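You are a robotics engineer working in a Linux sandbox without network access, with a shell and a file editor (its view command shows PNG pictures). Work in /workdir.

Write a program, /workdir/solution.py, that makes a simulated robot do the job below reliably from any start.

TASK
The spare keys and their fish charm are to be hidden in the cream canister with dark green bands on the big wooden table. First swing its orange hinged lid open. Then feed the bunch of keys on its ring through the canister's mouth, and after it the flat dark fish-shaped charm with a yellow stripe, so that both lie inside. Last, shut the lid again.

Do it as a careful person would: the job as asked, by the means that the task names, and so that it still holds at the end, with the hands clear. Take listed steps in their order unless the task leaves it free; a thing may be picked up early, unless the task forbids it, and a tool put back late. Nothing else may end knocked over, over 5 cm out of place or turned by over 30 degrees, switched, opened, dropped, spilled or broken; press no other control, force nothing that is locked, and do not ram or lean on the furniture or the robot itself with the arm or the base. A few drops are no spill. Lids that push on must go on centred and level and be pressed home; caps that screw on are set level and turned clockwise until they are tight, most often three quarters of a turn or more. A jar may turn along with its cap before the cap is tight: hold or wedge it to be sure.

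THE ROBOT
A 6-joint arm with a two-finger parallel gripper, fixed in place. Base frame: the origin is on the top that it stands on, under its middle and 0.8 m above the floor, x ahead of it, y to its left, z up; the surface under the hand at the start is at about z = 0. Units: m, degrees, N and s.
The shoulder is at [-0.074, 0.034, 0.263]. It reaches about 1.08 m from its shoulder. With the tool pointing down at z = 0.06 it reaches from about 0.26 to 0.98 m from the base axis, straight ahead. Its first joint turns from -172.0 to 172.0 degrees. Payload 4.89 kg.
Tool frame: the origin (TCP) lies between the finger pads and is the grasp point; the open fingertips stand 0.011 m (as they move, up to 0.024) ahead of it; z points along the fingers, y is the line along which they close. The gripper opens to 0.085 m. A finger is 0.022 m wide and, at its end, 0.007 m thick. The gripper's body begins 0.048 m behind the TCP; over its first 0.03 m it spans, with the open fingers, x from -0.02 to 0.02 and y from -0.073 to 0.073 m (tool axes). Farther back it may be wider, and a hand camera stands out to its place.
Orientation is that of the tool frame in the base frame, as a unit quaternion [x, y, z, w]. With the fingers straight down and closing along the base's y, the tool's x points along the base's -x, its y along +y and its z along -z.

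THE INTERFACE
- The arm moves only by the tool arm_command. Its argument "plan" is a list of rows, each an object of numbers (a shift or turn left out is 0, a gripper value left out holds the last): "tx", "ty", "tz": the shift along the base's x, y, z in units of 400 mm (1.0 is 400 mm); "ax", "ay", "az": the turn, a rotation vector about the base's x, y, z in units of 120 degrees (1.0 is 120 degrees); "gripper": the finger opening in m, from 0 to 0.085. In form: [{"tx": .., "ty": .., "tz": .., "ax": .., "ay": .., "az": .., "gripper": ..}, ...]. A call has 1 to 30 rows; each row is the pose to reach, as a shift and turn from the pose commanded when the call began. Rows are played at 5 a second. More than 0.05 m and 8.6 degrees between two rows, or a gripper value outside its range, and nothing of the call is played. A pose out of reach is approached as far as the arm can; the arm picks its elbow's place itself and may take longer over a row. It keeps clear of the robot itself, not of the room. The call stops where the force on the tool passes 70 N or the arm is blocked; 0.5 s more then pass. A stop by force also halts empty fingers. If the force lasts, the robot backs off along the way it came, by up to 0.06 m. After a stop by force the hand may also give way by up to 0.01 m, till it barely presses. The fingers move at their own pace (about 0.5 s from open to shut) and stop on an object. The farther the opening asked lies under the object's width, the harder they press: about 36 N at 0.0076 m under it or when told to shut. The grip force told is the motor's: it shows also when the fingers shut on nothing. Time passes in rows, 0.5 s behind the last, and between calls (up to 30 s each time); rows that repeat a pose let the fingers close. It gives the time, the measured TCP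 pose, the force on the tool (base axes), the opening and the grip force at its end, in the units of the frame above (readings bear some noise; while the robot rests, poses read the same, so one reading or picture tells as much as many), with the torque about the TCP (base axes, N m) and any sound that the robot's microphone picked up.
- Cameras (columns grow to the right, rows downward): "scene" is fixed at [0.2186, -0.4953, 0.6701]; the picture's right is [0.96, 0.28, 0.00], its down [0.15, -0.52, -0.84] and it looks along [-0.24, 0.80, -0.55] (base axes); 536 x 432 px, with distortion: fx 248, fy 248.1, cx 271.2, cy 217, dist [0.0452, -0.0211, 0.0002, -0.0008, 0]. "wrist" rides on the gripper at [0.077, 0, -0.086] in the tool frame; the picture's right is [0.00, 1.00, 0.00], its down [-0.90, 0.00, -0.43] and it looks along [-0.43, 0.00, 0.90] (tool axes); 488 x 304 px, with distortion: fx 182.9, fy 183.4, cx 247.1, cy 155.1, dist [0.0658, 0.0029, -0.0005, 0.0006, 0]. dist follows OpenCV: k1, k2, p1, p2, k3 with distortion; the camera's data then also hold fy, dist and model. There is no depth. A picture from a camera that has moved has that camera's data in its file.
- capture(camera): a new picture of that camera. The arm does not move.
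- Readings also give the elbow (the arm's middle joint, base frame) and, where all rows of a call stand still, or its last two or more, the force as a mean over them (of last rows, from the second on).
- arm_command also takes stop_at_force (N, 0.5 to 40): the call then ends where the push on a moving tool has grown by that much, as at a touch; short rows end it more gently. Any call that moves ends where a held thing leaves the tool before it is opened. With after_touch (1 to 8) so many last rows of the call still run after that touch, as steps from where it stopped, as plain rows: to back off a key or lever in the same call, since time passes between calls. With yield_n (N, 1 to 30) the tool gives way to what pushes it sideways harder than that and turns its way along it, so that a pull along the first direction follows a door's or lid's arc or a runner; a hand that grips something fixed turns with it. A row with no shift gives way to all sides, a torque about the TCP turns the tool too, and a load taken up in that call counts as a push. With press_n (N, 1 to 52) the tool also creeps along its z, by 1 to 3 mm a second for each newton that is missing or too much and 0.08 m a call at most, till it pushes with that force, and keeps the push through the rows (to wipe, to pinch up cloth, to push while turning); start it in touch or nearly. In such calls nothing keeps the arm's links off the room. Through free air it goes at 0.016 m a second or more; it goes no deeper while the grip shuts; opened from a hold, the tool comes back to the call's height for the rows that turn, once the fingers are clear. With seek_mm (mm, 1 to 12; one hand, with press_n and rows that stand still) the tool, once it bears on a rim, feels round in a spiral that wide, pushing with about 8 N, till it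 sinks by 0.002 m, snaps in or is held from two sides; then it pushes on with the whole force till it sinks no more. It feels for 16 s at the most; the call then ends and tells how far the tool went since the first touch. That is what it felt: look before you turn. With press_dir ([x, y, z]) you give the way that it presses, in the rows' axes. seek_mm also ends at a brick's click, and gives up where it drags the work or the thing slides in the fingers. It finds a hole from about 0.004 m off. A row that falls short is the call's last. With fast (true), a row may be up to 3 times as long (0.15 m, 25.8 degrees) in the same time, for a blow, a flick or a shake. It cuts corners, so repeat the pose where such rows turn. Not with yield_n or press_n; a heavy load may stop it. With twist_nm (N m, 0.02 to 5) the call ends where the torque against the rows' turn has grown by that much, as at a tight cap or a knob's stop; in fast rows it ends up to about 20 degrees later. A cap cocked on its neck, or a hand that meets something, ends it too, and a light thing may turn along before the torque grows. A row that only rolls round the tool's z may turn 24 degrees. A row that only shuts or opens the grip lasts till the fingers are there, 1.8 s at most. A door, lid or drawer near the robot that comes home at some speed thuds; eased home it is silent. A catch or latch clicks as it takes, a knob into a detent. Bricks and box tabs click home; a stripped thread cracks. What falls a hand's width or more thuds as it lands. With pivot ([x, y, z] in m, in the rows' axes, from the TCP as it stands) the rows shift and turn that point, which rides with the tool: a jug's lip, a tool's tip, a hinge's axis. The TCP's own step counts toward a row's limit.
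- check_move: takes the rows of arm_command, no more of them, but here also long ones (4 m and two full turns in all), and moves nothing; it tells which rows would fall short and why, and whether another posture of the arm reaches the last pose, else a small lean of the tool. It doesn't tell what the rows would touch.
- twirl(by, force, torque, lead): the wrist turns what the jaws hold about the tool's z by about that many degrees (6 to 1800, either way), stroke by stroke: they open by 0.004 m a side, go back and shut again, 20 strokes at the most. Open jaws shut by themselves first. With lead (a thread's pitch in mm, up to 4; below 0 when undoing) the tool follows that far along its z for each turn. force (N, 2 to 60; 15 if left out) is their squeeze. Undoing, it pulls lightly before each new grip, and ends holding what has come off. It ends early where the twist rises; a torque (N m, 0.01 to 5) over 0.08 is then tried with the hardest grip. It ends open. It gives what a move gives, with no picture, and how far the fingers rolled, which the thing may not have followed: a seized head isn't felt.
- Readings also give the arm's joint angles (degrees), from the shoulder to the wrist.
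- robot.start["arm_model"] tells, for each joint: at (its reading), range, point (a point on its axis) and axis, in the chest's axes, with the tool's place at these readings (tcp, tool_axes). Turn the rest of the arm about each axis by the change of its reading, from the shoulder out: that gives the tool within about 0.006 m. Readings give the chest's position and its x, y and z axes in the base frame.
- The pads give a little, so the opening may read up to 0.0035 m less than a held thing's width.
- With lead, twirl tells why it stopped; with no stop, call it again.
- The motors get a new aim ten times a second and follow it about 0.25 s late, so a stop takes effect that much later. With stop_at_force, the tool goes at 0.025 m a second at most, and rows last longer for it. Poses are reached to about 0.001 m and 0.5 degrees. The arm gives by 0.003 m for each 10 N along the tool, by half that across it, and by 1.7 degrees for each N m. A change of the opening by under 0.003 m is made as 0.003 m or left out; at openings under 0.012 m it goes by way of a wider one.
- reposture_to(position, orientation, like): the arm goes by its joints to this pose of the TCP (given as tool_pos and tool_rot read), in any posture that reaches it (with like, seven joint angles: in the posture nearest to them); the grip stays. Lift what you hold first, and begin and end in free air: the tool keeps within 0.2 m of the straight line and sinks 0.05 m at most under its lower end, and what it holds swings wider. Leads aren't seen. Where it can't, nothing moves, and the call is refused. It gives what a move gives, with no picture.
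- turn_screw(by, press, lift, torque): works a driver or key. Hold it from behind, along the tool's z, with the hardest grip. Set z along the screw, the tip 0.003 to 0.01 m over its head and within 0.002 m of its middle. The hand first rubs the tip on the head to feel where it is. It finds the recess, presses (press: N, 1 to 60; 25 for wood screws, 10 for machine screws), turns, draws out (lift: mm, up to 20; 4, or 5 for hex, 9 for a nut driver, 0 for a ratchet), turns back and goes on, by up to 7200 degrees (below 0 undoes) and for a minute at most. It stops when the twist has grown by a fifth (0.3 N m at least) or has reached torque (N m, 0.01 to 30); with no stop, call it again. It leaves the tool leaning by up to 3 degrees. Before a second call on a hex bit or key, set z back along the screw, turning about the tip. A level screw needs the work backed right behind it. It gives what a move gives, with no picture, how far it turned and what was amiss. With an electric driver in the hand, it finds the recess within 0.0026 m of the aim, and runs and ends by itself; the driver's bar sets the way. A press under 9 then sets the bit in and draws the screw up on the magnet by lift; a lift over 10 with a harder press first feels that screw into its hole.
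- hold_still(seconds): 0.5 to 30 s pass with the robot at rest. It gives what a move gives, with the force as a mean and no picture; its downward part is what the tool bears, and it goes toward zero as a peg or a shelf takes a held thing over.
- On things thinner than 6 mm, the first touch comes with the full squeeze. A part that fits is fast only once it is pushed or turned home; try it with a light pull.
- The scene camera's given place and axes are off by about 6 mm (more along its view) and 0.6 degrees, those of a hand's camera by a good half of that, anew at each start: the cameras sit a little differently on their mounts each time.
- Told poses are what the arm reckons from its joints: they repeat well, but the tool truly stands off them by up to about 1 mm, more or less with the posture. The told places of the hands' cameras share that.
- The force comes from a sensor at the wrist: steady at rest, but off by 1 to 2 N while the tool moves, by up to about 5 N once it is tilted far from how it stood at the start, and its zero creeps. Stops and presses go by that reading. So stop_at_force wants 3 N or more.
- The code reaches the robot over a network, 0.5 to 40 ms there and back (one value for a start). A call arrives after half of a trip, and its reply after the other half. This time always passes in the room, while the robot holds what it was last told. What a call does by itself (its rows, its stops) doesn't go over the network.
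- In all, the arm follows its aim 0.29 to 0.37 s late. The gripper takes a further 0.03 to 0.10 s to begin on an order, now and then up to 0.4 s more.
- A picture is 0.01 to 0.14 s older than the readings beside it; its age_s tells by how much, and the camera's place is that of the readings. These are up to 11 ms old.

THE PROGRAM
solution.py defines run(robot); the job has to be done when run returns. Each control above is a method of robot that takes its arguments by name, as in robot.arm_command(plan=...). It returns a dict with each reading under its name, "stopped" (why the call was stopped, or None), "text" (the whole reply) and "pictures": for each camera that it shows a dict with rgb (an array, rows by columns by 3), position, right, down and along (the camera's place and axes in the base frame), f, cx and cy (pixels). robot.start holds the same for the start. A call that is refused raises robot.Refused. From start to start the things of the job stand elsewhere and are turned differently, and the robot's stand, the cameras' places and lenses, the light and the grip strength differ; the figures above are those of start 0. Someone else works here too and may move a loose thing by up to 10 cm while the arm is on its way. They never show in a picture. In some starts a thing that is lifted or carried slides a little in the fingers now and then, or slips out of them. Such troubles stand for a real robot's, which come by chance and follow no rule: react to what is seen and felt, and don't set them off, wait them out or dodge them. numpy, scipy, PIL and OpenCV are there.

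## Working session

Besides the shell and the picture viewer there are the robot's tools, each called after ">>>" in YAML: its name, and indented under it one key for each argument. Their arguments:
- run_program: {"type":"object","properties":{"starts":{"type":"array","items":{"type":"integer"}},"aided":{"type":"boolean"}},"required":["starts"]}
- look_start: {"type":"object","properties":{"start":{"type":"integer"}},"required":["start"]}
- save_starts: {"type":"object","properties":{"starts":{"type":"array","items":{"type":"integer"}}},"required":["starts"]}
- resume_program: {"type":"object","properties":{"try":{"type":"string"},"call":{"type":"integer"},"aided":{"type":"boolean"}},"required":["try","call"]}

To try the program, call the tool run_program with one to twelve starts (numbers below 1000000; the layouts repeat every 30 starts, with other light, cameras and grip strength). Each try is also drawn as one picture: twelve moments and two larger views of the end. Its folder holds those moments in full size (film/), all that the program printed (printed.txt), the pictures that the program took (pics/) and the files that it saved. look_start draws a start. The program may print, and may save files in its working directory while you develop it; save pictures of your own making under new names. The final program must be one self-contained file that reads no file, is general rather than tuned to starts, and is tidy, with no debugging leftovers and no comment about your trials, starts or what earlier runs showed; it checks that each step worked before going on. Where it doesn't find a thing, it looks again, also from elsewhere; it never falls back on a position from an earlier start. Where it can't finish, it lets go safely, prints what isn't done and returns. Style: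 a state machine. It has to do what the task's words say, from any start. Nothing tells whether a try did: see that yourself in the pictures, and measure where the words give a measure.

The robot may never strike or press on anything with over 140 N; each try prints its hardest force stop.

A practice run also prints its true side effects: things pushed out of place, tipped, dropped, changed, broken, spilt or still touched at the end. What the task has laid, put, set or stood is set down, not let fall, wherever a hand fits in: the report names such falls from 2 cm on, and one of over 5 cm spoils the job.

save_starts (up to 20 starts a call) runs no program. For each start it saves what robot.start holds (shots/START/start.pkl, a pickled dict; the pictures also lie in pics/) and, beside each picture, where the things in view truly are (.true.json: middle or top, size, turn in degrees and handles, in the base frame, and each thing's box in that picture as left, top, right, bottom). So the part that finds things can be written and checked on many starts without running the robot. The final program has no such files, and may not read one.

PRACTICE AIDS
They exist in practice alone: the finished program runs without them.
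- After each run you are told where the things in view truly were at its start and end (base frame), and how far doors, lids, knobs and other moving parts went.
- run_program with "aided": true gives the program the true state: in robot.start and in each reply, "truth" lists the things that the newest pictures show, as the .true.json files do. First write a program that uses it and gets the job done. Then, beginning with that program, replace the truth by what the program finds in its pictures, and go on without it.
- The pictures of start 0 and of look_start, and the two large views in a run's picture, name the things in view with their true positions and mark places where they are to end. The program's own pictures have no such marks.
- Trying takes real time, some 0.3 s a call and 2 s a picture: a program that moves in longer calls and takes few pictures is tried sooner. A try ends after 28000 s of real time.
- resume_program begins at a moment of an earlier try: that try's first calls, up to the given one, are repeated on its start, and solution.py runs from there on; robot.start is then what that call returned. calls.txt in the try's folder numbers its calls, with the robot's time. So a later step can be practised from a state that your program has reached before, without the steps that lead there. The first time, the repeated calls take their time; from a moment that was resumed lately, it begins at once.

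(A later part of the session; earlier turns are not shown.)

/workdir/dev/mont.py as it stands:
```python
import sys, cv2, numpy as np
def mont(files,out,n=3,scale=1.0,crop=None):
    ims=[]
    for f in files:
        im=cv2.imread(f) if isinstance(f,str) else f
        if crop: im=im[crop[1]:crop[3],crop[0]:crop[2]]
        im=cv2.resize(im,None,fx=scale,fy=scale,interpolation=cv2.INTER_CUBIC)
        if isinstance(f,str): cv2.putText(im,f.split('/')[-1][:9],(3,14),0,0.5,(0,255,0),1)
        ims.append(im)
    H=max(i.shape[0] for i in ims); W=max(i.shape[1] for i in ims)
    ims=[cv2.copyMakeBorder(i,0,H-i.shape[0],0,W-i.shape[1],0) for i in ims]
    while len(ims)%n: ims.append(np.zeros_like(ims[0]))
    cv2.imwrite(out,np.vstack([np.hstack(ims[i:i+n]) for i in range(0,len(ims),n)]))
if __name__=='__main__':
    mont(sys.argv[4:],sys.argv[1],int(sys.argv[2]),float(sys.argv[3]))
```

```bash
cd /workdir; cat src/30_plan.py src/40_picture.py
```

```text
# ------------------------------------------------------------------------------------ planning

CLUTTER_HEIGHT = 0.15       # the hand travels above whatever else stands near the job
MAST_AT, MAST_RADIUS = (-0.097, -0.160), 0.025      # the pole on the robot's own stand
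MARGIN = 0.010              # room kept between the robot and the canister
HOVER = 0.05                # how far above a grasp the hand stops to look
MISS_COST = 0.8             # what a grip's cost grows by each time that it misses
TAB_OPENING = 0.04
PUSH_RADIUS = 0.088         # where the fingertips push the lid, from its hinge
PAD_END = np.array([(x * FINGER_HALF_WIDTH, 0, z) for x in np.linspace(-1, 1, 12) for z in np.linspace(-0.012, 0, 7)])


@dataclass(frozen=True, eq=False)
class Grasp:
    grip: Grip
    tilt: float
    pose: np.ndarray
    cost: float


class Planner:
    """Chooses tool poses that the arm reaches without meeting the canister, the mast or the fixed camera."""

    def __init__(self, start):
        self.linkage = Linkage(start)
        self.scene_camera = np.array(start["pictures"]["scene"]["position"])

    def room(self, postures, can, opening, held=None, lid_angles=None, free_tips=0.0):
        """Least distance to an obstacle in each posture; the front `free_tips` may touch the lid."""
        poses = self.linkage.poses(postures)
        middles, radii = self.linkage.balls(postures)
        room = (np.minimum(np.linalg.norm(middles - self.scene_camera, axis=-1) - 0.05,
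                           np.linalg.norm(middles[..., :2] - MAST_AT, axis=-1) - MAST_RADIUS) - radii).min(-1)
        if can is None:
            return room
        local = hand_points(round(opening, 3))
        local = local if held is None else np.concatenate([local, held])
        points = apply(poses, local)
        angles = None if lid_angles is None else lid_angles[:, None]
        behind_tips = local[:, 2] <= tip_length(opening) - free_tips if free_tips else slice(None)
        return np.minimum.reduce([
            room, can.body_distance(points).min(-1), can.lid_distance(points[:, behind_tips], angles).min(-1),
            (np.minimum(can.body_distance(middles), can.lid_distance(middles, angles)) - radii).min(-1)])

    def room_along(self, poses, can, opening, **options):
        """Least room on the way through these poses; negative if the arm cannot follow it."""
        postures = self.linkage.postures(poses)
        if not self.linkage.allows(postures).all() or np.abs(np.diff(postures[:, ROLL])).max(initial=0) > np.pi:
            return -1.0
        return self.room(postures, can, opening, **options).min()

    def lowest(self, postures, held=None):
        """The height of the lowest point of the hand and of what it holds."""
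        local = hand_points(WIDE)[::5]
        local = np.concatenate([local, tip_corners(0.0)] + ([] if held is None else [held]))
        return apply(self.linkage.poses(postures), local)[..., 2].min(-1)

    def raised(self, posture, floor, held):
        """The posture straight above this one with the hand over `floor`, pitched out if need be."""
        pose = self.linkage.poses(posture)
        for pitch in np.arange(0, 50, 4) * DEG:
            axes = turn(heading(posture[SWING] - np.pi / 2), pitch) @ pose[:3, :3]
            lifted = self.linkage.postures(frame(pose[:3, 3], axes))
            lifted[ROLL] = posture[ROLL]
            lifted[HEIGHT] += max(0.0, floor - self.lowest(lifted, held))
            if self.linkage.allows(lifted, spare=0.002):
                return lifted
        return None

    def between(self, stops, step):
        """Postures along the straight legs through these stops, close enough for one row each."""
        path = [stops[0]]
        for a, b in zip(stops[:-1], stops[1:]):
            tcp = self.linkage.poses(np.linspace(a, b, 25))[:, :3, 3]
            length = 24 * np.linalg.norm(np.diff(tcp, axis=0), axis=1).max()
            change = np.abs(b - a)
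            spin = np.hypot(change[SWING], change[PITCH]) + change[LEAN] + change[ROLL]
            count = int(np.ceil(max(length / step, spin / min(8 * DEG, step / 0.17))))
            path.extend(np.linspace(a, b, count + 1)[1:])

    def ways(self, first, last, held):
        """Lists of stops between two postures, each with the room that it should keep; the plainest first."""
        start, goal = self.linkage.poses(np.array([first, last]))[:, :2, 3]
        for need in (2 * MARGIN, MARGIN / 2):
            if np.linalg.norm(goal - start) < 0.04 and np.abs(last - first)[PITCH:].max() < 30 * DEG:
                yield [first, last], need
            for floor in np.arange(CLUTTER_HEIGHT, 0.32, 0.03):
                yield [first, self.raised(first, floor, held), self.raised(last, floor, held), last], need
        dice = np.random.default_rng(0)
        for _ in range(150):
            floor = dice.uniform(0.2, 0.3)
            leave, arrive = [end + dice.normal(size=6) * [0.06, 0.03, 0, 0.15, 0.15, 0] * dice.integers(2)
                             + [0, 0, 0.02, 0, 0, 0] for end in (first, last)]
            across = [self.raised(stop, floor, held) for stop in (leave, arrive)]
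            yield [first, leave, *across, arrive, last], MARGIN / 2

    def route(self, start, goal, can, opening, held=None, step=0.04):
        """Postures from `start` to `goal`: up over the clutter and the canister, across and down."""
        ends = self.linkage.postures(np.array([start, goal]))
        leaving, arriving = self.room(ends, can, opening, held) - 0.002
        bottom = self.lowest(ends, held).min() - 0.01

        def is_free(leg, least):
            samples = self.between(leg, 0.012)
            return (self.linkage.allows(samples, spare=0.0).all() and self.lowest(samples, held).min() > bottom
                    and all(self.room(samples[k::3], can, opening, held).min(initial=1) > least for k in range(3)))

        if self.linkage.allows(ends[1], spare=0.002) and arriving > 0:
            for stops, need in self.ways(*ends, held):
                half = len(stops) // 2 - 1
                limits = [leaving] * half + [need if half else min(leaving, arriving)] + [arriving] * half
                if (all(stop is not None for stop in stops)
                        and all(is_free(stops[k:k + 2], min(need, limit)) for k, limit in enumerate(limits))):
                    return self.between(stops, step)
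        raise Setback("there is no free way to the next place")

    def could_meet(self, postures, can, opening, held):
        """In which postures the robot would be in the canister's way if someone were to shift it."""
        if can is None:
            return np.zeros(len(postures), bool)
        return (self.room(postures, can, opening, held) < 0.1) & (self.lowest(postures, held) < can.height + 0.01)

    def grasp(self, thing, can, grip, tilt, least_room=MARGIN / 2):
        """This pinch with the fingertips on the table, or None if there is no room for it."""
        axes = pointing_down(thing.yaw + grip.yaw, tilt)
        pad = (PAD_END + [0, 0, tip_length(grip.width)]) @ axes.T
        bottom = pad[:, 2].min()
        contact = pad[pad[:, 2] < bottom + thing.shape.edge].mean(0)
        tcp = apply(thing.pose, np.array([[grip.x, grip.y, 0]]))[0] - contact
        pose = frame([tcp[0], tcp[1], -bottom], axes)
        if apply(pose, HAND_BODY)[:, 2].min() < MARGIN:
            return None
        way_down = line(shifted(pose, HOVER * UP), shifted(pose, -0.001 * UP), 0.018)
        room = self.room_along(way_down, can, grip.opening)
        if room < least_room:
            return None
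        posture = self.linkage.postures(pose)
        tight = max(0.0, 1 - room / (2.5 * MARGIN))
        stretched = not self.linkage.allows(posture, spare=0.02)
        hanging = (thing.pose[:3, 3] - pose[:3, 3]) @ axes[:, 2] - tip_length(grip.width)
        return Grasp(grip, tilt, pose, grip.cost + (tilt / (25 * DEG)) ** 2 + 8 * tight ** 2 + 0.5 * stretched
                     + 60 * max(0.0, -hanging - 0.004) + 0.05 * abs(posture[ROLL]))

    def best_grasp(self, thing, can, misses):
        """The easiest way to pinch a lying thing, or None; grips that have missed count for less."""
        choices = [(grip.cost + MISS_COST * misses[grip] + (tilt / 25) ** 2, grip, tilt)
                   for grip in thing.shape.grips for tilt in range(-60, 61, 3) if abs(tilt) >= grip.least_tilt]
        best, least = None, np.inf
        for bound, grip, tilt in sorted(choices, key=lambda choice: choice[0]):
            if bound > least:
                break
            grasp = self.grasp(thing, can, grip, tilt * DEG)
            if grasp and grasp.cost + MISS_COST * misses[grip] < least:
                best, least = grasp, grasp.cost + MISS_COST * misses[grip]
        return best

    def view(self, spot, height, can, now, points=None, roll=None, held=None):
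        """A tool pose that puts the camera about `height` over `spot`, with `points` in its sight."""
        roll = self.linkage.postures(now)[ROLL] if roll is None else roll
        inward = unit((self.linkage.hub - spot) * [1, 1, 0])
        poses, costs = [], []
        for back, lower in itertools.product((0, 0.05, 0.1, 0.17, 0.25), (0, 0.04)):
            eye = spot + (height - lower) * UP + back * inward
            aim = turn(np.cross(inward, UP), -np.arctan2(back, height - lower))
            for yaw, tilt in itertools.product(np.arange(0, 360, 15), (0, 7, 14, 21)):
                axes = aim @ pointing_down(yaw * DEG, tilt * DEG)
                poses.append(frame(eye - axes @ CAMERA_AT, axes))
                costs.append(12 * back + 15 * lower + abs(tilt - 11) / 25)
        poses = np.array(poses)
        postures = self.linkage.postures(poses)
        costs = np.array(costs) + 0.4 * np.abs(postures[:, ROLL] - roll)
        points = spot[None] if points is None else points
        costs += 12 * (1 - np.array([in_sight(pose, points, can) for pose in poses]))
        floor = min(height - 0.13, CLUTTER_HEIGHT)
        for k in np.argsort(costs):
            if (self.linkage.allows(postures[k]) and self.lowest(postures[k], held) > floor
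                    and all(self.room(postures[[k]], can, width, held)[0] > 2 * MARGIN for width in (0.0, WIDE))):
                return poses[k]
        raise Setback("no place to look from")

    def lookout(self, bearing):
        """A high pose near the robot's own base, looking outward along `bearing`."""
        postures = np.array([[bearing - 11 * DEG, reach, 0.325, 14 * DEG, 0, 0]
                             for reach in np.arange(0.29, 0.5, 0.02)])
        return self.linkage.poses(postures[np.argmax(self.room(postures, None, WIDE) > 2.5 * MARGIN)])

    def lid_lift(self, can, end):
        """The poses that pinch the lid's tab by its sides and swing it to `end`: (way in, swing, way out)."""
        angles = np.linspace(can.angle, end, 21)
        choices = itertools.product(range(-30, 31, 10), (0, 4, -4, 8, -8, 16, -16, 24, -24), (1, -1))
        for offset, lean, side in sorted(choices, key=lambda c: (c[0] / 20) ** 2 + (c[1] / 3) ** 2 - 0.35 * c[2]):
            pitch = max(angles.mean() + offset * DEG, 0.0)
            axes = pointing_down(np.pi * (side > 0), side * pitch, lean * DEG)
            depth = 0.007 * np.cos(2 * min(pitch, 45 * DEG)) + 0.01 * abs(np.sin(lean * DEG))
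            on_tab = np.array([HINGE_BACK + LID_RADIUS + 0.003, 0, LID_THICKNESS / 2 - depth])
            on_tip = [side * FINGER_HALF_WIDTH * min(2 - pitch / (45 * DEG), 1), 0, tip_length(TAB_WIDTH)]
            hold = frame(on_tab - axes @ on_tip, axes)
            clear = shifted(hold, -0.045 * axes[:, 2])
            swing = np.array([can.lid_frame(angle) @ hold for angle in angles])
            before, after = can.lid_frame() @ clear, can.lid_frame(end) @ clear
            if self.room_along(np.concatenate([[before], swing, [after]]), can, TAB_OPENING, free_tips=0.04,
                               lid_angles=np.r_[can.angle, angles, end]) > 0.001:
                return before, swing, after
        raise Setback("the lid's tab is out of reach")

    def lid_push(self, can, end):
        """Poses that take the shut fingertips along the lid's arc and so push it to `end`."""
        side = np.sign(can.angle - end)
        angles = np.linspace(can.angle + side * (24 if side < 0 else 17) * DEG, end, 30)
        lids = [can.lid_frame(angle) for angle in angles]
        lid_angles = np.minimum(angles, can.angle) if side > 0 else np.maximum(angles, can.angle)
        across = np.cross(UP, unit((can.foot - self.linkage.hub) * [1, 1, 0]))
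        best = None
        for skew, outward, trail in itertools.product((0, 180, 15, 165, -15, -165), (0, 8, 16, 24, 32), (0, 12)):
            axes = (turn(across, -outward * DEG) @ turn(lids[0][:3, 1], -side * trail * DEG)
                    @ pointing_down(can.yaw + skew * DEG))
            corners = tip_corners(0.0) @ axes.T
            middle = corners.mean(0)
            poses = []
            for lid in lids:
                gap = ((middle - corners) @ (side * lid[:3, 2])).max()
                touch = [PUSH_RADIUS, 0, LID_THICKNESS + gap if side > 0 else -gap]
                poses.append(frame(apply(lid, np.array([touch]))[0] - middle, axes))
            path = np.array([shifted(poses[0], 0.05 * UP)] + poses)
            room = self.room_along(path, can, 0.0, free_tips=0.055, lid_angles=np.r_[can.angle, lid_angles])
            cost = (outward / 16) ** 2 + abs(np.sin(skew * DEG)) + 0.2 * (trail == 0) + 0.3 * (skew > 90)
            if room > 0.002 and (best is None or cost < best[0]):
                best = cost, path
        if best is None:
            raise Setback("the lid is out of reach")
        return best[1]

    def feeding(self, can, held, opening, like=None):
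        """Poses (over the mouth, as deep as the hand fits) that take the held points inside, or None."""
        across = np.cross(UP, unit((can.foot - self.linkage.hub) * [1, 1, 0]))
        choices = [] if like is None else [(-2.0, like[:3, :3])]
        choices += [(0.0, turn(across, -outward * DEG) @ pointing_down(can.yaw + skew * DEG, tilt * DEG))
                    for skew, tilt, outward in itertools.product(range(-120, 121, 20), range(-40, 41, 10), (0, 10))]
        entering = np.concatenate([held, tip_corners(opening), tip_corners(opening) - [0, 0, 0.012]])
        options = []
        for cost, axes in choices:
            middle, radius = cv2.minEnclosingCircle((entering @ axes.T)[:, :2].astype(np.float32) * 1000)
            over = frame([can.x - middle[0] / 1000, can.y - middle[1] / 1000,
                          RIM_HEIGHT + 0.035 - (entering @ axes[2]).min()], axes)
            posture = self.linkage.postures(over)
            if radius / 1000 < MOUTH_RADIUS - 0.002 and self.linkage.allows(posture):
                options.append((cost + 0.15 * radius + 2 * slant(over) + 0.1 * abs(posture[ROLL]), over))
        best = None
        depths = np.arange(0, 0.1, 0.004)
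        for cost, over in sorted(options, key=lambda option: option[0]):
            if best is not None and cost + 30 * 0.085 > best[0]:
                break
            postures = self.linkage.postures(np.array([shifted(over, -depth * UP) for depth in depths]))
            room = self.room(postures, can, opening)
            fits = np.argmin(np.r_[(room > 0.004) & self.linkage.allows(postures), False])
            deep = shifted(over, -depths[max(fits - 1, 0)] * UP)
            height = apply(deep, held)[:, 2].mean()
            cost += 30 * height + 2 * max(0.0, 1 - room[0] / 0.025)
            if height < RIM_HEIGHT - 0.015 and (best is None or cost < best[0]):
                best = cost, over, deep
        return best and best[1:]


def in_sight(pose, points, can):
    """The share of the points that the hand's camera sees, clear of the fingers and the canister."""
    eye = apply(pose, CAMERA_AT[None])[0]
    x, y, z = ((points - eye) @ pose[:3, :3]).T
    depth, down = -0.43 * x + 0.903 * z, -0.903 * x - 0.43 * z
    seen = (np.abs(y) < 1.1 * depth) & (down > -0.72 * depth) & (down < 0.11 * depth)
    if can is not None and points[:, 2].max() < RIM_HEIGHT / 2:
        rays = np.linspace(points, eye, 30)
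        seen &= can.distance(rays[2:]).min(0) > 0.006
    return seen.mean()


# ------------------------------------------------------------------------------------ pictures

ORANGE, CREAM = range(2)


def ramp(value, start, end):
    return np.clip((value - start) / (end - start), 0, 1)


def paints(rgb):
    """How much each pixel looks like the lid's orange and like the body's cream."""
    red, green, blue = np.moveaxis(rgb + 1, -1, 0)
    hue, saturation = (green - blue) / np.maximum(red - blue, 1), 1 - blue / red
    orange = ramp(np.abs(hue - 0.33), 0.19, 0.08) * ramp(saturation, 0.5, 0.68) * ramp(red, 30, 60)
    cream = ramp(saturation, 0.5, 0.38) * ramp(green / red, 0.72, 0.82) * ramp(green, 40, 80)
    return np.dstack([orange, cream]).astype(np.float32)


class Picture:
    """A camera's picture with its place; `tool` and `opening` are given for the hand's camera."""

    def __init__(self, shot, tool=None, opening=WIDE):
        self.shot, self.tool = shot, tool
        self.axes = np.array([shot["right"], shot["down"], shot["along"]], float)
        self.eye, self.mount_error = np.array(shot["position"], float), np.zeros(3)
        self.rgb = np.asarray(shot["rgb"], np.float32)
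        self.paints = paints(cv2.GaussianBlur(self.rgb, (0, 0), 0.6))
        self.clear = np.ones(self.rgb.shape[:2], np.uint8)
        if tool is not None:
            for finger in finger_sections(opening):
                for near, far in zip(finger[:4], finger[1:5]):
                    self.hide(apply(tool, np.concatenate([near, far])))
            self.clear[int(self.project(apply(tool, np.array([[0.02, 0.0, -0.04]])))[0, 1]):] = 0
            self.clear = cv2.erode(self.clear, np.ones((13, 13), np.uint8))

    def hide(self, points):
        """Leave out the part of the picture that a convex body with these corners covers."""
        cv2.fillConvexPoly(self.clear, cv2.convexHull(self.project(points).round().astype(np.int32)), 0)

    def correct(self, mount_error):
        """Allow for how far the hand's camera sits from its told place (tool axes)."""
        self.eye = np.array(self.shot["position"]) + self.tool[:3, :3] @ mount_error
        self.mount_error = mount_error.copy()
        return self

    def project(self, points):
        """Pixel positions; points behind the camera or far off its axis land outside the picture."""
        x, y, depth = np.moveaxis((points - self.eye) @ self.axes.T, -1, 0)
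        depth = np.maximum(depth, 1e-6)
        x, y = x / depth, y / depth
        k1, k2, p1, p2, k3 = self.shot["dist"]
        square = x * x + y * y
        far_off = np.maximum(1, np.sqrt(square) / 2)
        x, y, square = x / far_off, y / far_off, square / far_off ** 2
        gain = 1 + square * (k1 + square * (k2 + square * k3))
        column = self.shot["cx"] + self.shot["f"] * (x * gain + 2 * p1 * x * y + p2 * (square + 2 * x * x))
        row = self.shot["cy"] + self.shot["fy"] * (y * gain + 2 * p2 * x * y + p1 * (square + 2 * y * y))
        return np.stack([column, row], -1).astype(np.float32)

    def sample(self, points, image=None):
        """The picture's values at a two-dimensional array of points, and which of them it shows."""
        pixels = self.project(points)
        values = cv2.remap(self.rgb if image is None else image, pixels, None, cv2.INTER_LINEAR,
                           borderMode=cv2.BORDER_REPLICATE)
        return values, cv2.remap(self.clear, pixels, None, cv2.INTER_NEAREST) > 0


def level_grid(middle, radius, spacing, yaw=0.0):
    """A square of points round `middle`; columns run along `yaw` and rows to the left of it."""
    steps = np.arange(-round(radius / spacing), round(radius / spacing) + 1) * spacing
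    return middle + steps[None, :, None] * heading(yaw) + steps[:, None, None] * heading(yaw + np.pi / 2)
```

```bash
cd /workdir; cat src/45_cansight.py src/50_sight.py src/60_arm.py; cat dev/build.sh; cat dev/verify.py
```

```text
# ------------------------------------------------------------------------- seeing the canister

def lid_outline():
    """Points round the lid and its tab, and the outward directions there, in the lid's frame."""
    around = heading(np.linspace(15, 345, 44) * DEG)
    points, normals = [[HINGE_BACK, 0, 0] + LID_RADIUS * around], [around]
    for side in (-1, 1):
        points.append([(x, side * TAB_WIDTH / 2, 0) for x in TAB_END - np.linspace(0.002, 0.011, 5)])
        normals.append([(0, side, 0)] * 5)
    points.append([(TAB_END, y, 0) for y in np.linspace(-0.008, 0.008, 6)])
    normals.append([(1, 0, 0)] * 6)
    return np.concatenate(points), np.concatenate(normals)


LID_POINTS, LID_NORMALS = lid_outline()


def outline(can, eye):
    """The canister's outline as seen from `eye`: points, outward directions, and the paint inside."""
    lid = can.lid_frame()
    eye_at_lid = (eye - lid[:3, 3]) @ lid[:3, :3]
    edge_shows = ((eye_at_lid - LID_POINTS) * LID_NORMALS).sum(-1) > 0
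    lid_points = apply(lid, LID_POINTS + np.outer(edge_shows != (eye_at_lid[2] > 0), LID_THICKNESS * UP))
    lid_normals = LID_NORMALS @ lid[:3, :3].T

    around = circle(1.0, count=48)
    offset = (eye - can.foot) * [1, 1, 0]
    wall_shows = around @ offset > BODY_RADIUS
    points = can.foot + BODY_RADIUS * around + np.outer(~wall_shows, RIM_HEIGHT * UP)
    normals, tangents = around, np.cross(UP, around)
    if np.linalg.norm(offset) > 1.3 * BODY_RADIUS:
        grazing = np.arccos(BODY_RADIUS / np.linalg.norm(offset))
        sides = heading(np.arctan2(offset[1], offset[0]) + np.repeat([-grazing, grazing], 12))
        heights = np.outer(np.tile(np.linspace(0.01, 0.12, 12), 2), UP)
        points = np.concatenate([points, can.foot + BODY_RADIUS * sides + heights])
        normals, tangents = np.concatenate([normals, sides]), np.concatenate([tangents, np.tile(UP, (24, 1))])
    at_lid = (points - lid[:3, 3]) @ lid[:3, :3]
    part = at_lid[:, 2] / (at_lid[:, 2] - eye_at_lid[2])
    crossing = at_lid + part[:, None] * (eye_at_lid - at_lid)
    beside_lid = np.hypot(crossing[:, 0] - HINGE_BACK, crossing[:, 1]) > LID_RADIUS + 0.002
    free = (part < -0.02) | (part > 1) | beside_lid

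    points, normals = np.concatenate([lid_points, points[free]]), np.concatenate([lid_normals, normals[free]])
    across = unit(np.cross(np.concatenate([np.cross(lid[:3, 2], lid_normals), tangents[free]]), eye - points))
    outward = across * np.sign((across * normals).sum(-1, keepdims=True))
    return points, outward, np.where(np.arange(len(points)) < len(lid_points), ORANGE, CREAM)


def paint_match(picture, can, gap, shifts=np.zeros((1, 3))):
    """For each shift of the canister and each paint: at how many points of its outline the paint
    shows `gap` inside and not `gap` outside, and how many points are in the picture."""
    points, outward, paint = outline(can, picture.eye)
    points = points + shifts[:, None]
    inner, inner_shown = picture.sample(points - gap * outward, picture.paints)
    outer, outer_shown = picture.sample(points + gap * outward, picture.paints)
    counted = (inner_shown & outer_shown)[..., None] * np.eye(2)[paint]
    return (counted * (inner - outer)).sum(1), counted.sum(1)


def search(picture, can, radius, gap):
    """(score, canister) for the best shift of `can` within `radius`."""
    shifts = level_grid(np.zeros(3), radius, gap).reshape(-1, 3)
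    matched, count = paint_match(picture, can, gap, shifts)
    scores = matched.sum(-1) / (count.sum(-1) + 30)
    x, y, _ = can.foot + shifts[scores.argmax()]
    return scores.max(), replace(can, x=x, y=y)


def spot_canister(picture):
    """Look all over the arm's reach for an orange disc on top of a cream body; None if there is none."""
    spots = level_grid(np.zeros(3), 1.12, 0.008)
    score = np.zeros(spots.shape[:2])
    for point, outward in zip(circle(LID_RADIUS, LID_TOP, 8), circle(0.009, count=8)):
        inner, shown = picture.sample(spots + point - outward, picture.paints)
        score += shown * (inner - picture.sample(spots + point + outward, picture.paints)[0])[..., ORANGE]
    reach = np.linalg.norm(spots, axis=-1)
    peaks = (score == cv2.dilate(score, np.ones((7, 7)))) & (reach > 0.3) & (reach < 1.12)
    best = 0.1, None
    for x, y, _ in spots[peaks][np.argsort(-score[peaks])[:40]]:
        can = search(picture, Canister(x, y), 0.018, 0.0045)[1]
        matched, count = paint_match(picture, can, 0.0045)
        likeness = np.maximum(matched[0] / (count[0] + 8), 0).prod()
        if likeness > best[0]:
            best = likeness, can
    return best[1]


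def edges(picture, can, reach):
    """Where the picture's colour edges lie, within `reach` pixels of the canister's outline.

    Gives how each outline point moves outward with (x, y, yaw, lid angle, the camera's place on the
    hand), how far outward its edge lies, both in pixels, and how clear that edge is.
    """
    points, outward, paint = outline(can, picture.eye)
    pixel = np.linalg.norm(points - picture.eye, axis=-1, keepdims=True) / picture.shot["f"]
    steps = np.arange(-reach - 2, reach + 2.1, 0.2)
    profiles = points[:, None] + (pixel * steps)[..., None] * outward[:, None]
    rgb, shown = picture.sample(profiles)
    painted = picture.sample(profiles, picture.paints)[0][np.arange(len(points)), :, paint]
    contrast = np.linalg.norm(rgb[:, 15:-5] - rgb[:, 5:-15], axis=-1)
    strength = contrast * (0.35 + painted[:, :-20]) * (1.2 - painted[:, 20:])
    offsets = steps[10:-10][(strength / (1 + (steps[10:-10] / reach) ** 2)).argmax(-1)]
    lid, of_lid = can.lid_frame(), (paint == ORANGE)[:, None]
    motions = [*np.eye(3)[:2], of_lid * np.cross(UP, points - can.foot),
               of_lid * np.cross(points - lid[:3, 3], lid[:3, 1]), *-picture.tool[:3, :3].T]
    slopes = np.column_stack([(motion * outward).sum(-1) for motion in motions]) / pixel
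    keep = shown.all(-1)
    return slopes[keep], offsets[keep], ramp(strength.max(-1), 8, 50)[keep]


def snap(pictures, can, turns=(0, 0), mount_slack=0.0):
    """Fit the canister to the pictures' edges: (canister, the camera's mount error, whether it fits well).

    `turns` says by how many degrees its yaw and its lid's angle may well be off.
    """
    slack = np.r_[0.01, 0.01, np.multiply(turns, DEG), [mount_slack] * 3] + 1e-6
    start = np.r_[can.x, can.y, can.yaw, can.angle, pictures[0].mount_error]
    values = start.copy()
    for reach in (9, 6, 4, 3, 2, 2):
        found = [edges(picture.correct(values[4:]), Canister(*values[:4]), reach) for picture in pictures]
        slopes, offsets, clearness = map(np.concatenate, zip(*found))
        step = np.zeros(7)
        for scale in (reach, reach / 2, reach / 4):
            weighted = slopes.T * clearness / (1 + ((offsets - slopes @ step) / scale) ** 2) ** 2
            step = np.linalg.solve(weighted @ slopes + np.diag(slack ** -2.0),
                                   weighted @ offsets + (start - values) / slack ** 2)
        values += step
    fitting = (clearness * (np.abs(offsets - slopes @ step) < 1)).sum()
    return Canister(*values[:3], max(values[3], 0.0)), values[4:], fitting > max(0.55 * len(offsets), 30)


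def best_turn(pictures, can, name, choices, gap, least_gain=0.0):
    """The canister with that choice for its yaw or its lid's angle which the paints bear out best."""
    def score(trial):
        return sum(paint_match(picture, trial, gap)[0].sum() for picture in pictures)

    best = max((replace(can, **{name: choice}) for choice in choices), key=score)
    return best if score(best) >= score(can) + least_gain else can


def best_yaw(pictures, can, gap):
    """As glare can hide the lid's tab, the yaw changes only if the pictures clearly speak for it."""
    return best_turn(pictures, can, "yaw", wrap(can.yaw + np.arange(-180, 180, 2) * DEG), gap, 6.0)


def measure_shut_canister(pictures, guess):
    """(canister, the camera's mount error) from two pictures taken with the hand turned about, or None."""
    first, second = [search(picture, guess, 0.11, 0.005)[1] for picture in pictures]
    can = replace(first, x=(first.x + second.x) / 2, y=(first.y + second.y) / 2)
    can = snap(pictures, can, mount_slack=0.004)[0]
    can, mount_error, fits = snap(pictures, best_yaw(pictures, can, 0.002), (5, 0), 0.004)
    return (can, mount_error) if fits and np.linalg.norm(mount_error[:2]) < 0.009 else None


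def follow_canister(picture, can):
    """The canister, with its lid as it was, wherever this picture shows it nearby; else None."""
    seen, _, fits = snap([picture], search(picture, can, 0.11, 0.006)[1], (1, 1))
    return seen if fits else None


def canister_is_missing(picture, can):
    """Whether the picture shows the canister's place without it."""
    matched, count = paint_match(picture, can, 0.006)
    return count.sum() > 35 and matched.sum() < 0.2 * count.sum()


def survey_canister(picture, can):
    """The canister's place, turn and lid angle from a picture that shows all of it; else None."""
    angles = np.arange(0, 121, 2) * DEG
    seen = max((search(picture, replace(can, angle=angle), 0.13, 0.007) for angle in (can.angle, *angles[::9])),
               key=lambda item: item[0])[1]
    for gap in (0.005, 0.003):
        seen = best_turn([picture], seen, "angle", angles, gap)
        seen, _, fits = snap([picture], best_yaw([picture], seen, gap), (4, 4))
    return seen if fits else None


# ----------------------------------------------------------------- seeing the keys and the fish

PATTERN_RADIUS = 0.042


def tints(rgb):
    """How grey, dark, blue and yellow each pixel is; the table's wood is none of these."""
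    red, green, blue = np.moveaxis(rgb + 4, -1, 0)
    return np.dstack([ramp(blue / red, 0.55, 0.8), 0.7 * ramp(np.maximum(red, blue), 125, 85),
                      1.5 * ramp(blue / red, 1.05, 1.4) * ramp(green / red, 0.85, 1.0),
                      1.5 * ramp(green / red, 0.8, 0.88) * ramp(blue / green, 0.62, 0.48)]).astype(np.float32)


@lru_cache(maxsize=None)
def face_tints(shape, face):
    """The tints of a face on bare wood, at two pixels a millimetre."""
    half = round(2000 * PATTERN_RADIUS)
    rgb = np.full((2 * half + 1, 2 * half + 1, 3), WOOD, np.float32)
    for colour, corners in shape.faces[face]:
        cv2.fillPoly(rgb, [np.int32(16 * (2 * corners + half))], colour, shift=4)
    return tints(rgb)


def pattern(shape, face, yaw, spacing):
    """The tints of a turned face on a level grid of this spacing."""
    fine = cv2.GaussianBlur(face_tints(shape, face), (0, 0), 1200 * spacing)
    grid = level_grid(np.zeros(3), PATTERN_RADIUS, spacing, -yaw)[..., :2]
    return cv2.remap(fine, np.float32(2000 * (grid + PATTERN_RADIUS)), None, cv2.INTER_LINEAR)


def top_view(picture, can, middle, radius, spacing):
    """The tints on a level grid round `middle`; blank where the fingers or the canister hide them."""
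    grid = level_grid(middle, radius, spacing)
    rgb, shown = picture.sample(grid)
    for points in (can.foot + np.concatenate([circle(BODY_RADIUS, z, 16) for z in (0, RIM_HEIGHT)]),
                   apply(can.lid_frame(), LID_POINTS)):
        points = points[points[:, 2] < picture.eye[2] - 0.005]
        if len(points):
            rays = points - picture.eye
            beyond = picture.eye + rays * (middle[2] - picture.eye[2]) / rays[:, 2:]
            hidden = np.zeros(shown.shape, np.uint8)
            cv2.fillConvexPoly(hidden, cv2.convexHull(np.int32((beyond - grid[0, 0])[:, :2] / spacing)), 1)
            shown &= hidden == 0
    return grid, cv2.GaussianBlur(tints(rgb) * shown[..., None], (0, 0), 0.5)


def best_match(shape, view, faces, yaws, spacing):
    """(likeness, thing) for the place, face and turn that match a top view best."""
    grid, seen = view
    best = (0.0, None)
    for face, yaw in itertools.product(faces, yaws):
        wanted = pattern(shape, face, yaw, spacing)
        wanted -= wanted.mean((0, 1))
        size = len(wanted)
        inner = slice(size // 2, -(size // 2))
        mean, square = [cv2.blur(image, (size, size))[inner, inner] for image in (seen, seen ** 2)]
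        spread = np.sqrt(np.maximum(square - mean ** 2, 0).sum(-1) + 0.01) * size
        likeness = cv2.matchTemplate(seen, wanted, cv2.TM_CCORR) / (spread * np.linalg.norm(wanted))
        _, top, _, (column, row) = cv2.minMaxLoc(likeness)
        if top > best[0]:
            x, y, _ = grid[row + size // 2, column + size // 2]
            best = top, Lying(shape, x, y, yaw, face)
    return best


def find(shape, picture, can, around, radius, faces, least):
    """The thing, if the picture shows it on the table near `around` with at least this likeness."""
    level = (shape.height - 0.002) * UP
    view = top_view(picture, can, around * [1, 1, 0] + level, radius + PATTERN_RADIUS, 0.003)
    likeness, thing = best_match(shape, view, faces, np.arange(0, 360, 15) * DEG, 0.003)
    for spacing, step in ((0.0015, 4), (0.0006, 1)):
        if likeness < 0.6 * least:
            return None
        view = top_view(picture, can, [thing.x, thing.y, 0] + level, PATTERN_RADIUS + 4 * spacing, spacing)
        likeness, thing = best_match(shape, view, [thing.face], thing.yaw + np.arange(-3, 4) * step * DEG, spacing)
    if likeness < least:
        return None
    marked = mark_shift(thing, picture, np.eye(4), 0.015) is not None
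    return thing if marked or likeness > 0.78 else None


def mark_shift(thing, picture, motion, radius):
    """How far the thing's coloured mark lies from where it would be after `motion`; None if it does not show."""
    wanted = pattern(thing.shape, thing.face, thing.yaw, 0.001)[..., thing.shape.mark]
    if not wanted.any():
        return None
    expected = np.average(level_grid(thing.pose[:3, 3], PATTERN_RADIUS, 0.001).reshape(-1, 3), 0, wanted.ravel())
    grid = level_grid(expected, radius, 0.001)
    rgb, shown = picture.sample(apply(motion, grid))
    seen = tints(rgb)[..., thing.shape.mark] * shown
    if seen.sum() < 0.15 * wanted.sum():
        return None
    return np.average(grid.reshape(-1, 3), 0, seen.ravel() ** 2) - expected


def canister_floor(picture, can):
    """The colours on the canister's floor, in its own frame, and where the floor shows."""
    grid = level_grid(can.foot + (FLOOR_HEIGHT + 0.004) * UP, 0.045, 0.0015, can.yaw)
    rgb, shown = picture.sample(grid)
    return rgb, shown & (np.linalg.norm(grid - can.foot, axis=-1) < 0.04)


def has_arrived(shape, floor, earlier_floor):
    """Whether the floor shows the thing's mark, or at least details that it did not show before."""
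    def details(rgb, shown):
        level = np.log(rgb[..., 1] + 10)
        return (cv2.GaussianBlur(level, (0, 0), 1) - cv2.GaussianBlur(level, (0, 0), 3)) * shown

    rgb, shown = floor
    brightened = rgb * 150 / np.percentile(rgb, 90)
    mark = (tints(brightened)[..., shape.mark] * shown).sum()
    now = details(*floor)
    before = np.zeros_like(now) if earlier_floor is None else details(*earlier_floor)
    change = np.sqrt(cv2.matchTemplate(np.pad(before, 3), now, cv2.TM_SQDIFF).min() / shown.sum())
    return mark > 50 or change > 0.085


def bare_table(picture, can, radius):
    """Spots round the canister where the picture shows nothing but wood within `radius`."""
    grid = level_grid(can.foot, 0.42, 0.003)
    rgb, shown = picture.sample(grid)
    red, green, blue = np.moveaxis(rgb + 1, -1, 0)
    wood = shown & (green / red > 0.62) & (green / red < 0.92) & (blue / green > 0.45) & (blue / green < 0.8)
    if not wood.any():
        return []
    level = np.log(green)
    wood &= green > 0.7 * np.median(green[wood])
    wood &= np.abs(cv2.GaussianBlur(level, (0, 0), 1.0) - cv2.GaussianBlur(level, (0, 0), 4)) < 0.08
    wood &= np.linalg.norm(grid - picture.eye, axis=-1) < 0.45
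    room = cv2.distanceTransform(np.pad(wood, 1).astype(np.uint8), cv2.DIST_L2, 3)[1:-1, 1:-1] * 0.003
    return grid[::7, ::7][room[::7, ::7] > radius]


# ------------------------------------------------------------------------------------- the arm

SHIFT_UNIT, TURN_UNIT, ROWS_PER_CALL = 0.4, 120 * DEG, 20
TOUCH_FORCE, WARY_FORCE = 4.0, 7.0
HELD_BACK = 0.0035          # a miss of this size, with no force on the tool, means that a link touches something


class Arm:
    """The robot's controls in terms of tool poses."""

    def __init__(self, robot):
        self.robot = robot
        self.note(robot.start)
        self.aim = self.pose

    def note(self, reply):
        self.pose = frame(reply["tool_pos"], Rotation.from_quat(reply["tool_rot"]).as_matrix())
        self.opening = reply["opening"]
        return reply

    def row(self, pose):
        shift = (pose[:3, 3] - self.aim[:3, 3]) / SHIFT_UNIT
        twist = Rotation.from_matrix(pose[:3, :3] @ self.aim[:3, :3].T).as_rotvec() / TURN_UNIT
        return dict(zip(("tx", "ty", "tz", "ax", "ay", "az"), map(float, (*shift, *twist))))

    def command(self, poses, fingers, **options):
        """One call through the poses; tells why it was stopped, if it was."""
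        try:
            reply = self.robot.arm_command(plan=[{**self.row(pose), **fingers} for pose in poses], **options)
        except self.robot.Refused as refusal:
            raise Setback(f"a move was refused: {refusal}") from None
        self.note(reply)
        self.aim = self.pose if reply["stopped"] else poses[-1]
        return reply["stopped"]

    def follow(self, poses, opening=None, touch=None):
        """Go through the poses. With `touch` (N), stop at a touch and tell whether there was one."""
        fingers = {} if opening is None else {"gripper": float(opening)}
        options = {} if touch is None else {"stop_at_force": touch}
        for part in np.array_split(poses, -(-len(poses) // ROWS_PER_CALL)):
            way_back = [*part[-2::-1], self.aim]
            stopped = self.command(part, fingers, **options)
            if stopped and touch:
                return True
            if stopped:
                raise Setback(f"a move was stopped: {stopped}")
            if np.linalg.norm(self.pose[:3, 3] - self.aim[:3, 3]) > HELD_BACK:
                self.command(way_back, {})
                self.aim = self.pose
                raise Setback("something holds the arm back")
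        return False

    def go(self, goal, step=0.02, **options):
        return self.follow(line(self.aim, goal, step), **options)

    def retrace(self, poses):
        """Go back a little along poses that the tool has been following."""
        here = np.abs(poses - self.pose).max((1, 2)).argmin()
        for pose in poses[max(here - 2, 0):max(here, 1)][::-1]:
            self.go(pose)

    def rise(self, height):
        self.go(shifted(self.aim, height * UP))

    def set_fingers(self, opening):
        self.command([self.aim] * 2, {"gripper": float(opening)})

    def photograph(self):
        reply = self.robot.capture(camera="wrist")
        return Picture(reply["pictures"]["wrist"], self.pose, self.opening)


#!/bin/bash
# usage: build.sh [log] [truth] ...
cd /workdir; cat src/[0-9]*.py > /tmp/t.py; cp /tmp/t.py solution.py
for x in "$@"; do cat dev/$x.py >> solution.py; done
python3 -m py_compile solution.py && wc -l solution.py
import sys; sys.path.insert(0,'/workdir/dev')
from data import *
for run in [r for a in sys.argv[1:] for r in runs(a+'*')]:
    R=records(run); ins=[r for r in R if r['state']=='check_inside']
    if not ins: print(run,'NO INSIDE'); continue
    T=ins[-1]['T']; c=true_can(ins[-1]); s=run
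    for n in NAMES.values():
        s+='  %s r%.3f z%.3f'%(n[:4],np.hypot(T[n]['centre'][0]-c.x,T[n]['centre'][1]-c.y),T[n]['centre'][2]) if n in T else '  %s ?'%n
    print(s,'lid',R[-1]['T'].get('tea canister lid',{}).get('now'),R[-1]['state'])
```

```bash
cd /workdir; cat dev/data.py; cat dev/log.py; cat dev/brief.py; ls runs | tail -15
```

```text
import sys,glob,pickle,os,numpy as np,cv2
sys.path[:0]=['/tmp','/workdir/dev']
import t
from t import *
from mont import mont
np.set_printoptions(precision=4,suppress=True,linewidth=200)
NAMES={'bunch of keys':'bunch of keys','fish':'fish magnet'}
def records(run):
    out=[]
    with open(f'/workdir/runs/{run}/log.pkl','rb') as f:
        while True:
            try: r=pickle.load(f)
            except EOFError: break
            r['run']=run; r['T']={}
            for x in r['truth'] or []: r['T'].setdefault(x['name'],x)
            out.append(r)
    return out
def runs(pattern='*'):
    return sorted(p.split('/')[-2] for p in glob.glob(f'/workdir/runs/{pattern}/log.pkl') if p.split('/')[-2][:3] not in ('012','014','015','017'))
def pic(r,err=None):
    p=Picture(r['shot'],r['tool'],r['opening'])
    return p if err is None else p.correct(err)
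def true_can(r):
    T=r['known']
    if 'tea canister lid' not in T: return None
    l=T['tea canister lid']; ax=np.array(l['axis']); u=unit(np.array([-ax[1],ax[0]]))
    if 'tea canister' in T and ('tea canister' in r['T'] or 'tea canister lid' not in r['T']):
        c=T['tea canister']['centre']; yaw=np.radians(T['tea canister']['yaw']-90)
    else: c=np.array(l['pivot'][:2])+0.054*u; yaw=np.arctan2(u[1],u[0])
    return Canister(float(c[0]),float(c[1]),float(yaw),float(np.radians(max(l['now'],0))))
def bgr(x): return np.clip(x,0,255).astype(np.uint8)[:,:,::-1].copy()


# ================= DEV: logging
import pickle, time as _time
np.set_printoptions(precision=4, suppress=True, linewidth=200)
_out = open("log.txt", "w", buffering=1)
_print = print
def print(*a):
    _print(*a, file=_out)
    if not str(a[0]).startswith(("  ", "==")): _print(*a)
_LOG = {"pics": [], "state": None, "truth": {}, "n": 0}
def _truth_of(reply):
    T = {}
    for t in reply.get("truth") or []:
        T.setdefault(t["name"], t)
    return T
_photo = Arm.photograph
def _photograph(self):
    reply = self.robot.capture(camera="wrist"); _LOG["n"] += 1
    p = Picture(reply["pictures"]["wrist"], self.pose, self.opening)
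    p.truth = _truth_of(reply); _LOG["truth"].update(p.truth)
    _LOG["pics"].append(dict(n=_LOG["n"], shot={k: (np.array(v) if k == "rgb" else v) for k, v in p.shot.items()}, target=_LOG.get("target"), held=_LOG.get("held"), can=_LOG["job"].can and tuple(map(float, (_LOG["job"].can.x, _LOG["job"].can.y, _LOG["job"].can.yaw, _LOG["job"].can.angle))), mount=_LOG["job"].mount_error, state=_LOG["state"], tool=self.pose, opening=self.opening, truth=reply.get("truth"), known=dict(_LOG["truth"])))
    with open("log.pkl", "ab") as f: pickle.dump(_LOG["pics"].pop(), f)
    print("   pic", _LOG["n"], "eye", p.eye, " ".join("%s %s %s/%s" % (k[-4:], t["centre"], t.get("yaw", t.get("now")), t.get("tilt")) for k, t in sorted(p.truth.items()) if k in ("tea canister", "tea canister lid", "bunch of keys", "fish magnet")))
    return p
Arm.photograph = _photograph
_cmd = Arm.command
_note = Arm.note
def _note2(self, reply):
    _LOG["reply"] = reply; return _note(self, reply)
Arm.note = _note2
def _command(self, rows, fingers, **options):
    before = self.aim
    _cmd(self, rows, fingers, **options); reply = _LOG["reply"]; _LOG["n"] += 1
    aim = rows[-1][:3, 3]
    snd = [l for l in reply["text"].split("\n") if "sound" in l or "heard" in l]
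    print("   %3d t%.1f rows %d" % (_LOG["n"], reply["t"], len(rows)), options or "", "p", self.pose[:3, 3], "err", np.round(1000 * (self.pose[:3, 3] - aim), 1), "F", reply["contact_force"], "op", reply["opening"], (reply["stopped"] or "")[:50], snd or "")
    if not reply["stopped"] and np.linalg.norm(self.pose[:3, 3] - aim) > 0.004: print("   SHORT", reply["text"][:330].replace("\n", " "), reply["joint angles"])
    for k, t in _truth_of(reply).items():
        if k in ("tea canister", "bunch of keys", "fish magnet"):
            old = _LOG.setdefault("live", {}).get(k); _LOG["live"][k] = t
            if old and t["foot_top_z"][0] < 0.002 and old["foot_top_z"][0] < 0.002 and np.linalg.norm(np.subtract(t["centre"], old["centre"])) > 0.004:
                print("MOVED call", _LOG["n"], "t %.0f" % reply["t"], _LOG["state"], k, old["centre"][:2], old["yaw"], "->", t["centre"][:2], t["yaw"], "tool", before[:3, 3].round(2), self.pose[:3, 3].round(2))
    return reply["stopped"]
Arm.command = _command
def _wrap(name):
    f = getattr(Job, name)
    def g(self):
        _LOG["job"] = self; _LOG["state"] = name; _LOG["target"] = self.target.name if self.target else None; _LOG["held"] = self.held.thing.shape.name if self.held else None
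        print("==", name, self.target.name if self.target else "", self.can and "can %.4f %.4f yaw %.1f lid %.1f" % (self.can.x, self.can.y, self.can.yaw / DEG, self.can.angle / DEG), "cpu %.1f" % _time.process_time())
        return f(self)
    setattr(Job, name, g)
for _s in State:
    if hasattr(Job, _s.name.lower()): _wrap(_s.name.lower())
_init = Job.__init__
def _init2(self, robot):
    _init(self, robot)
    for p in self.start_pictures: p.truth = _truth_of(robot.start)
    _LOG["truth"].update(_truth_of(robot.start))
Job.__init__ = _init2

def _spy(name, show):
    f = globals()[name]
    def g(*a, **k):
        r = f(*a, **k); print("     ", name, show(r)); return r
    globals()[name] = g
_c = lambda c: c and "%.4f %.4f yaw %.1f lid %.1f" % (c.x, c.y, c.yaw / DEG, c.angle / DEG)
for _n in ("spot_canister", "follow_canister", "survey_canister"): _spy(_n, _c)
_spy("measure_shut_canister", lambda r: r and (_c(r[0]), r[1] * 1000))
_spy("find", lambda t: t and "%s %.4f %.4f yaw %.1f face %d" % (t.shape.name, t.x, t.y, t.yaw / DEG, t.face))
_spy("mark_shift", lambda r: None if r is None else np.round(1000 * r, 1))
_pinch = Job.pinch
def _pinch2(self, thing, grasp):
    print("      grasp", grasp.grip.x, grasp.grip.y, round(grasp.grip.yaw / DEG), "tilt", round(grasp.tilt / DEG), "cost %.2f" % grasp.cost); _pinch(self, thing, grasp)
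Job.pinch = _pinch2
import sys,re
for run in sys.argv[1:]:
    print('##',run); last=None
    for l in open(f'/workdir/runs/{run}/log.txt'):
        l=l.rstrip()
        if l.startswith('=='): print(l[:75])
        elif 'pic' in l[:7]:
            m=re.search(r'ster (\[.*?\] \S+)',l)
            if m and m.group(1)!=last: last=m.group(1); print('     pic',l.split()[1],'canister',last)
        elif not l.startswith('  '): print('!!',l[:100])
027_start73
028_start61
028_start70
029_start74
029_start75
029_start77
029_start79
029_start80
029_start81
029_start82
029_start83
029_start84
029_start85
029_start88
029_start89
```

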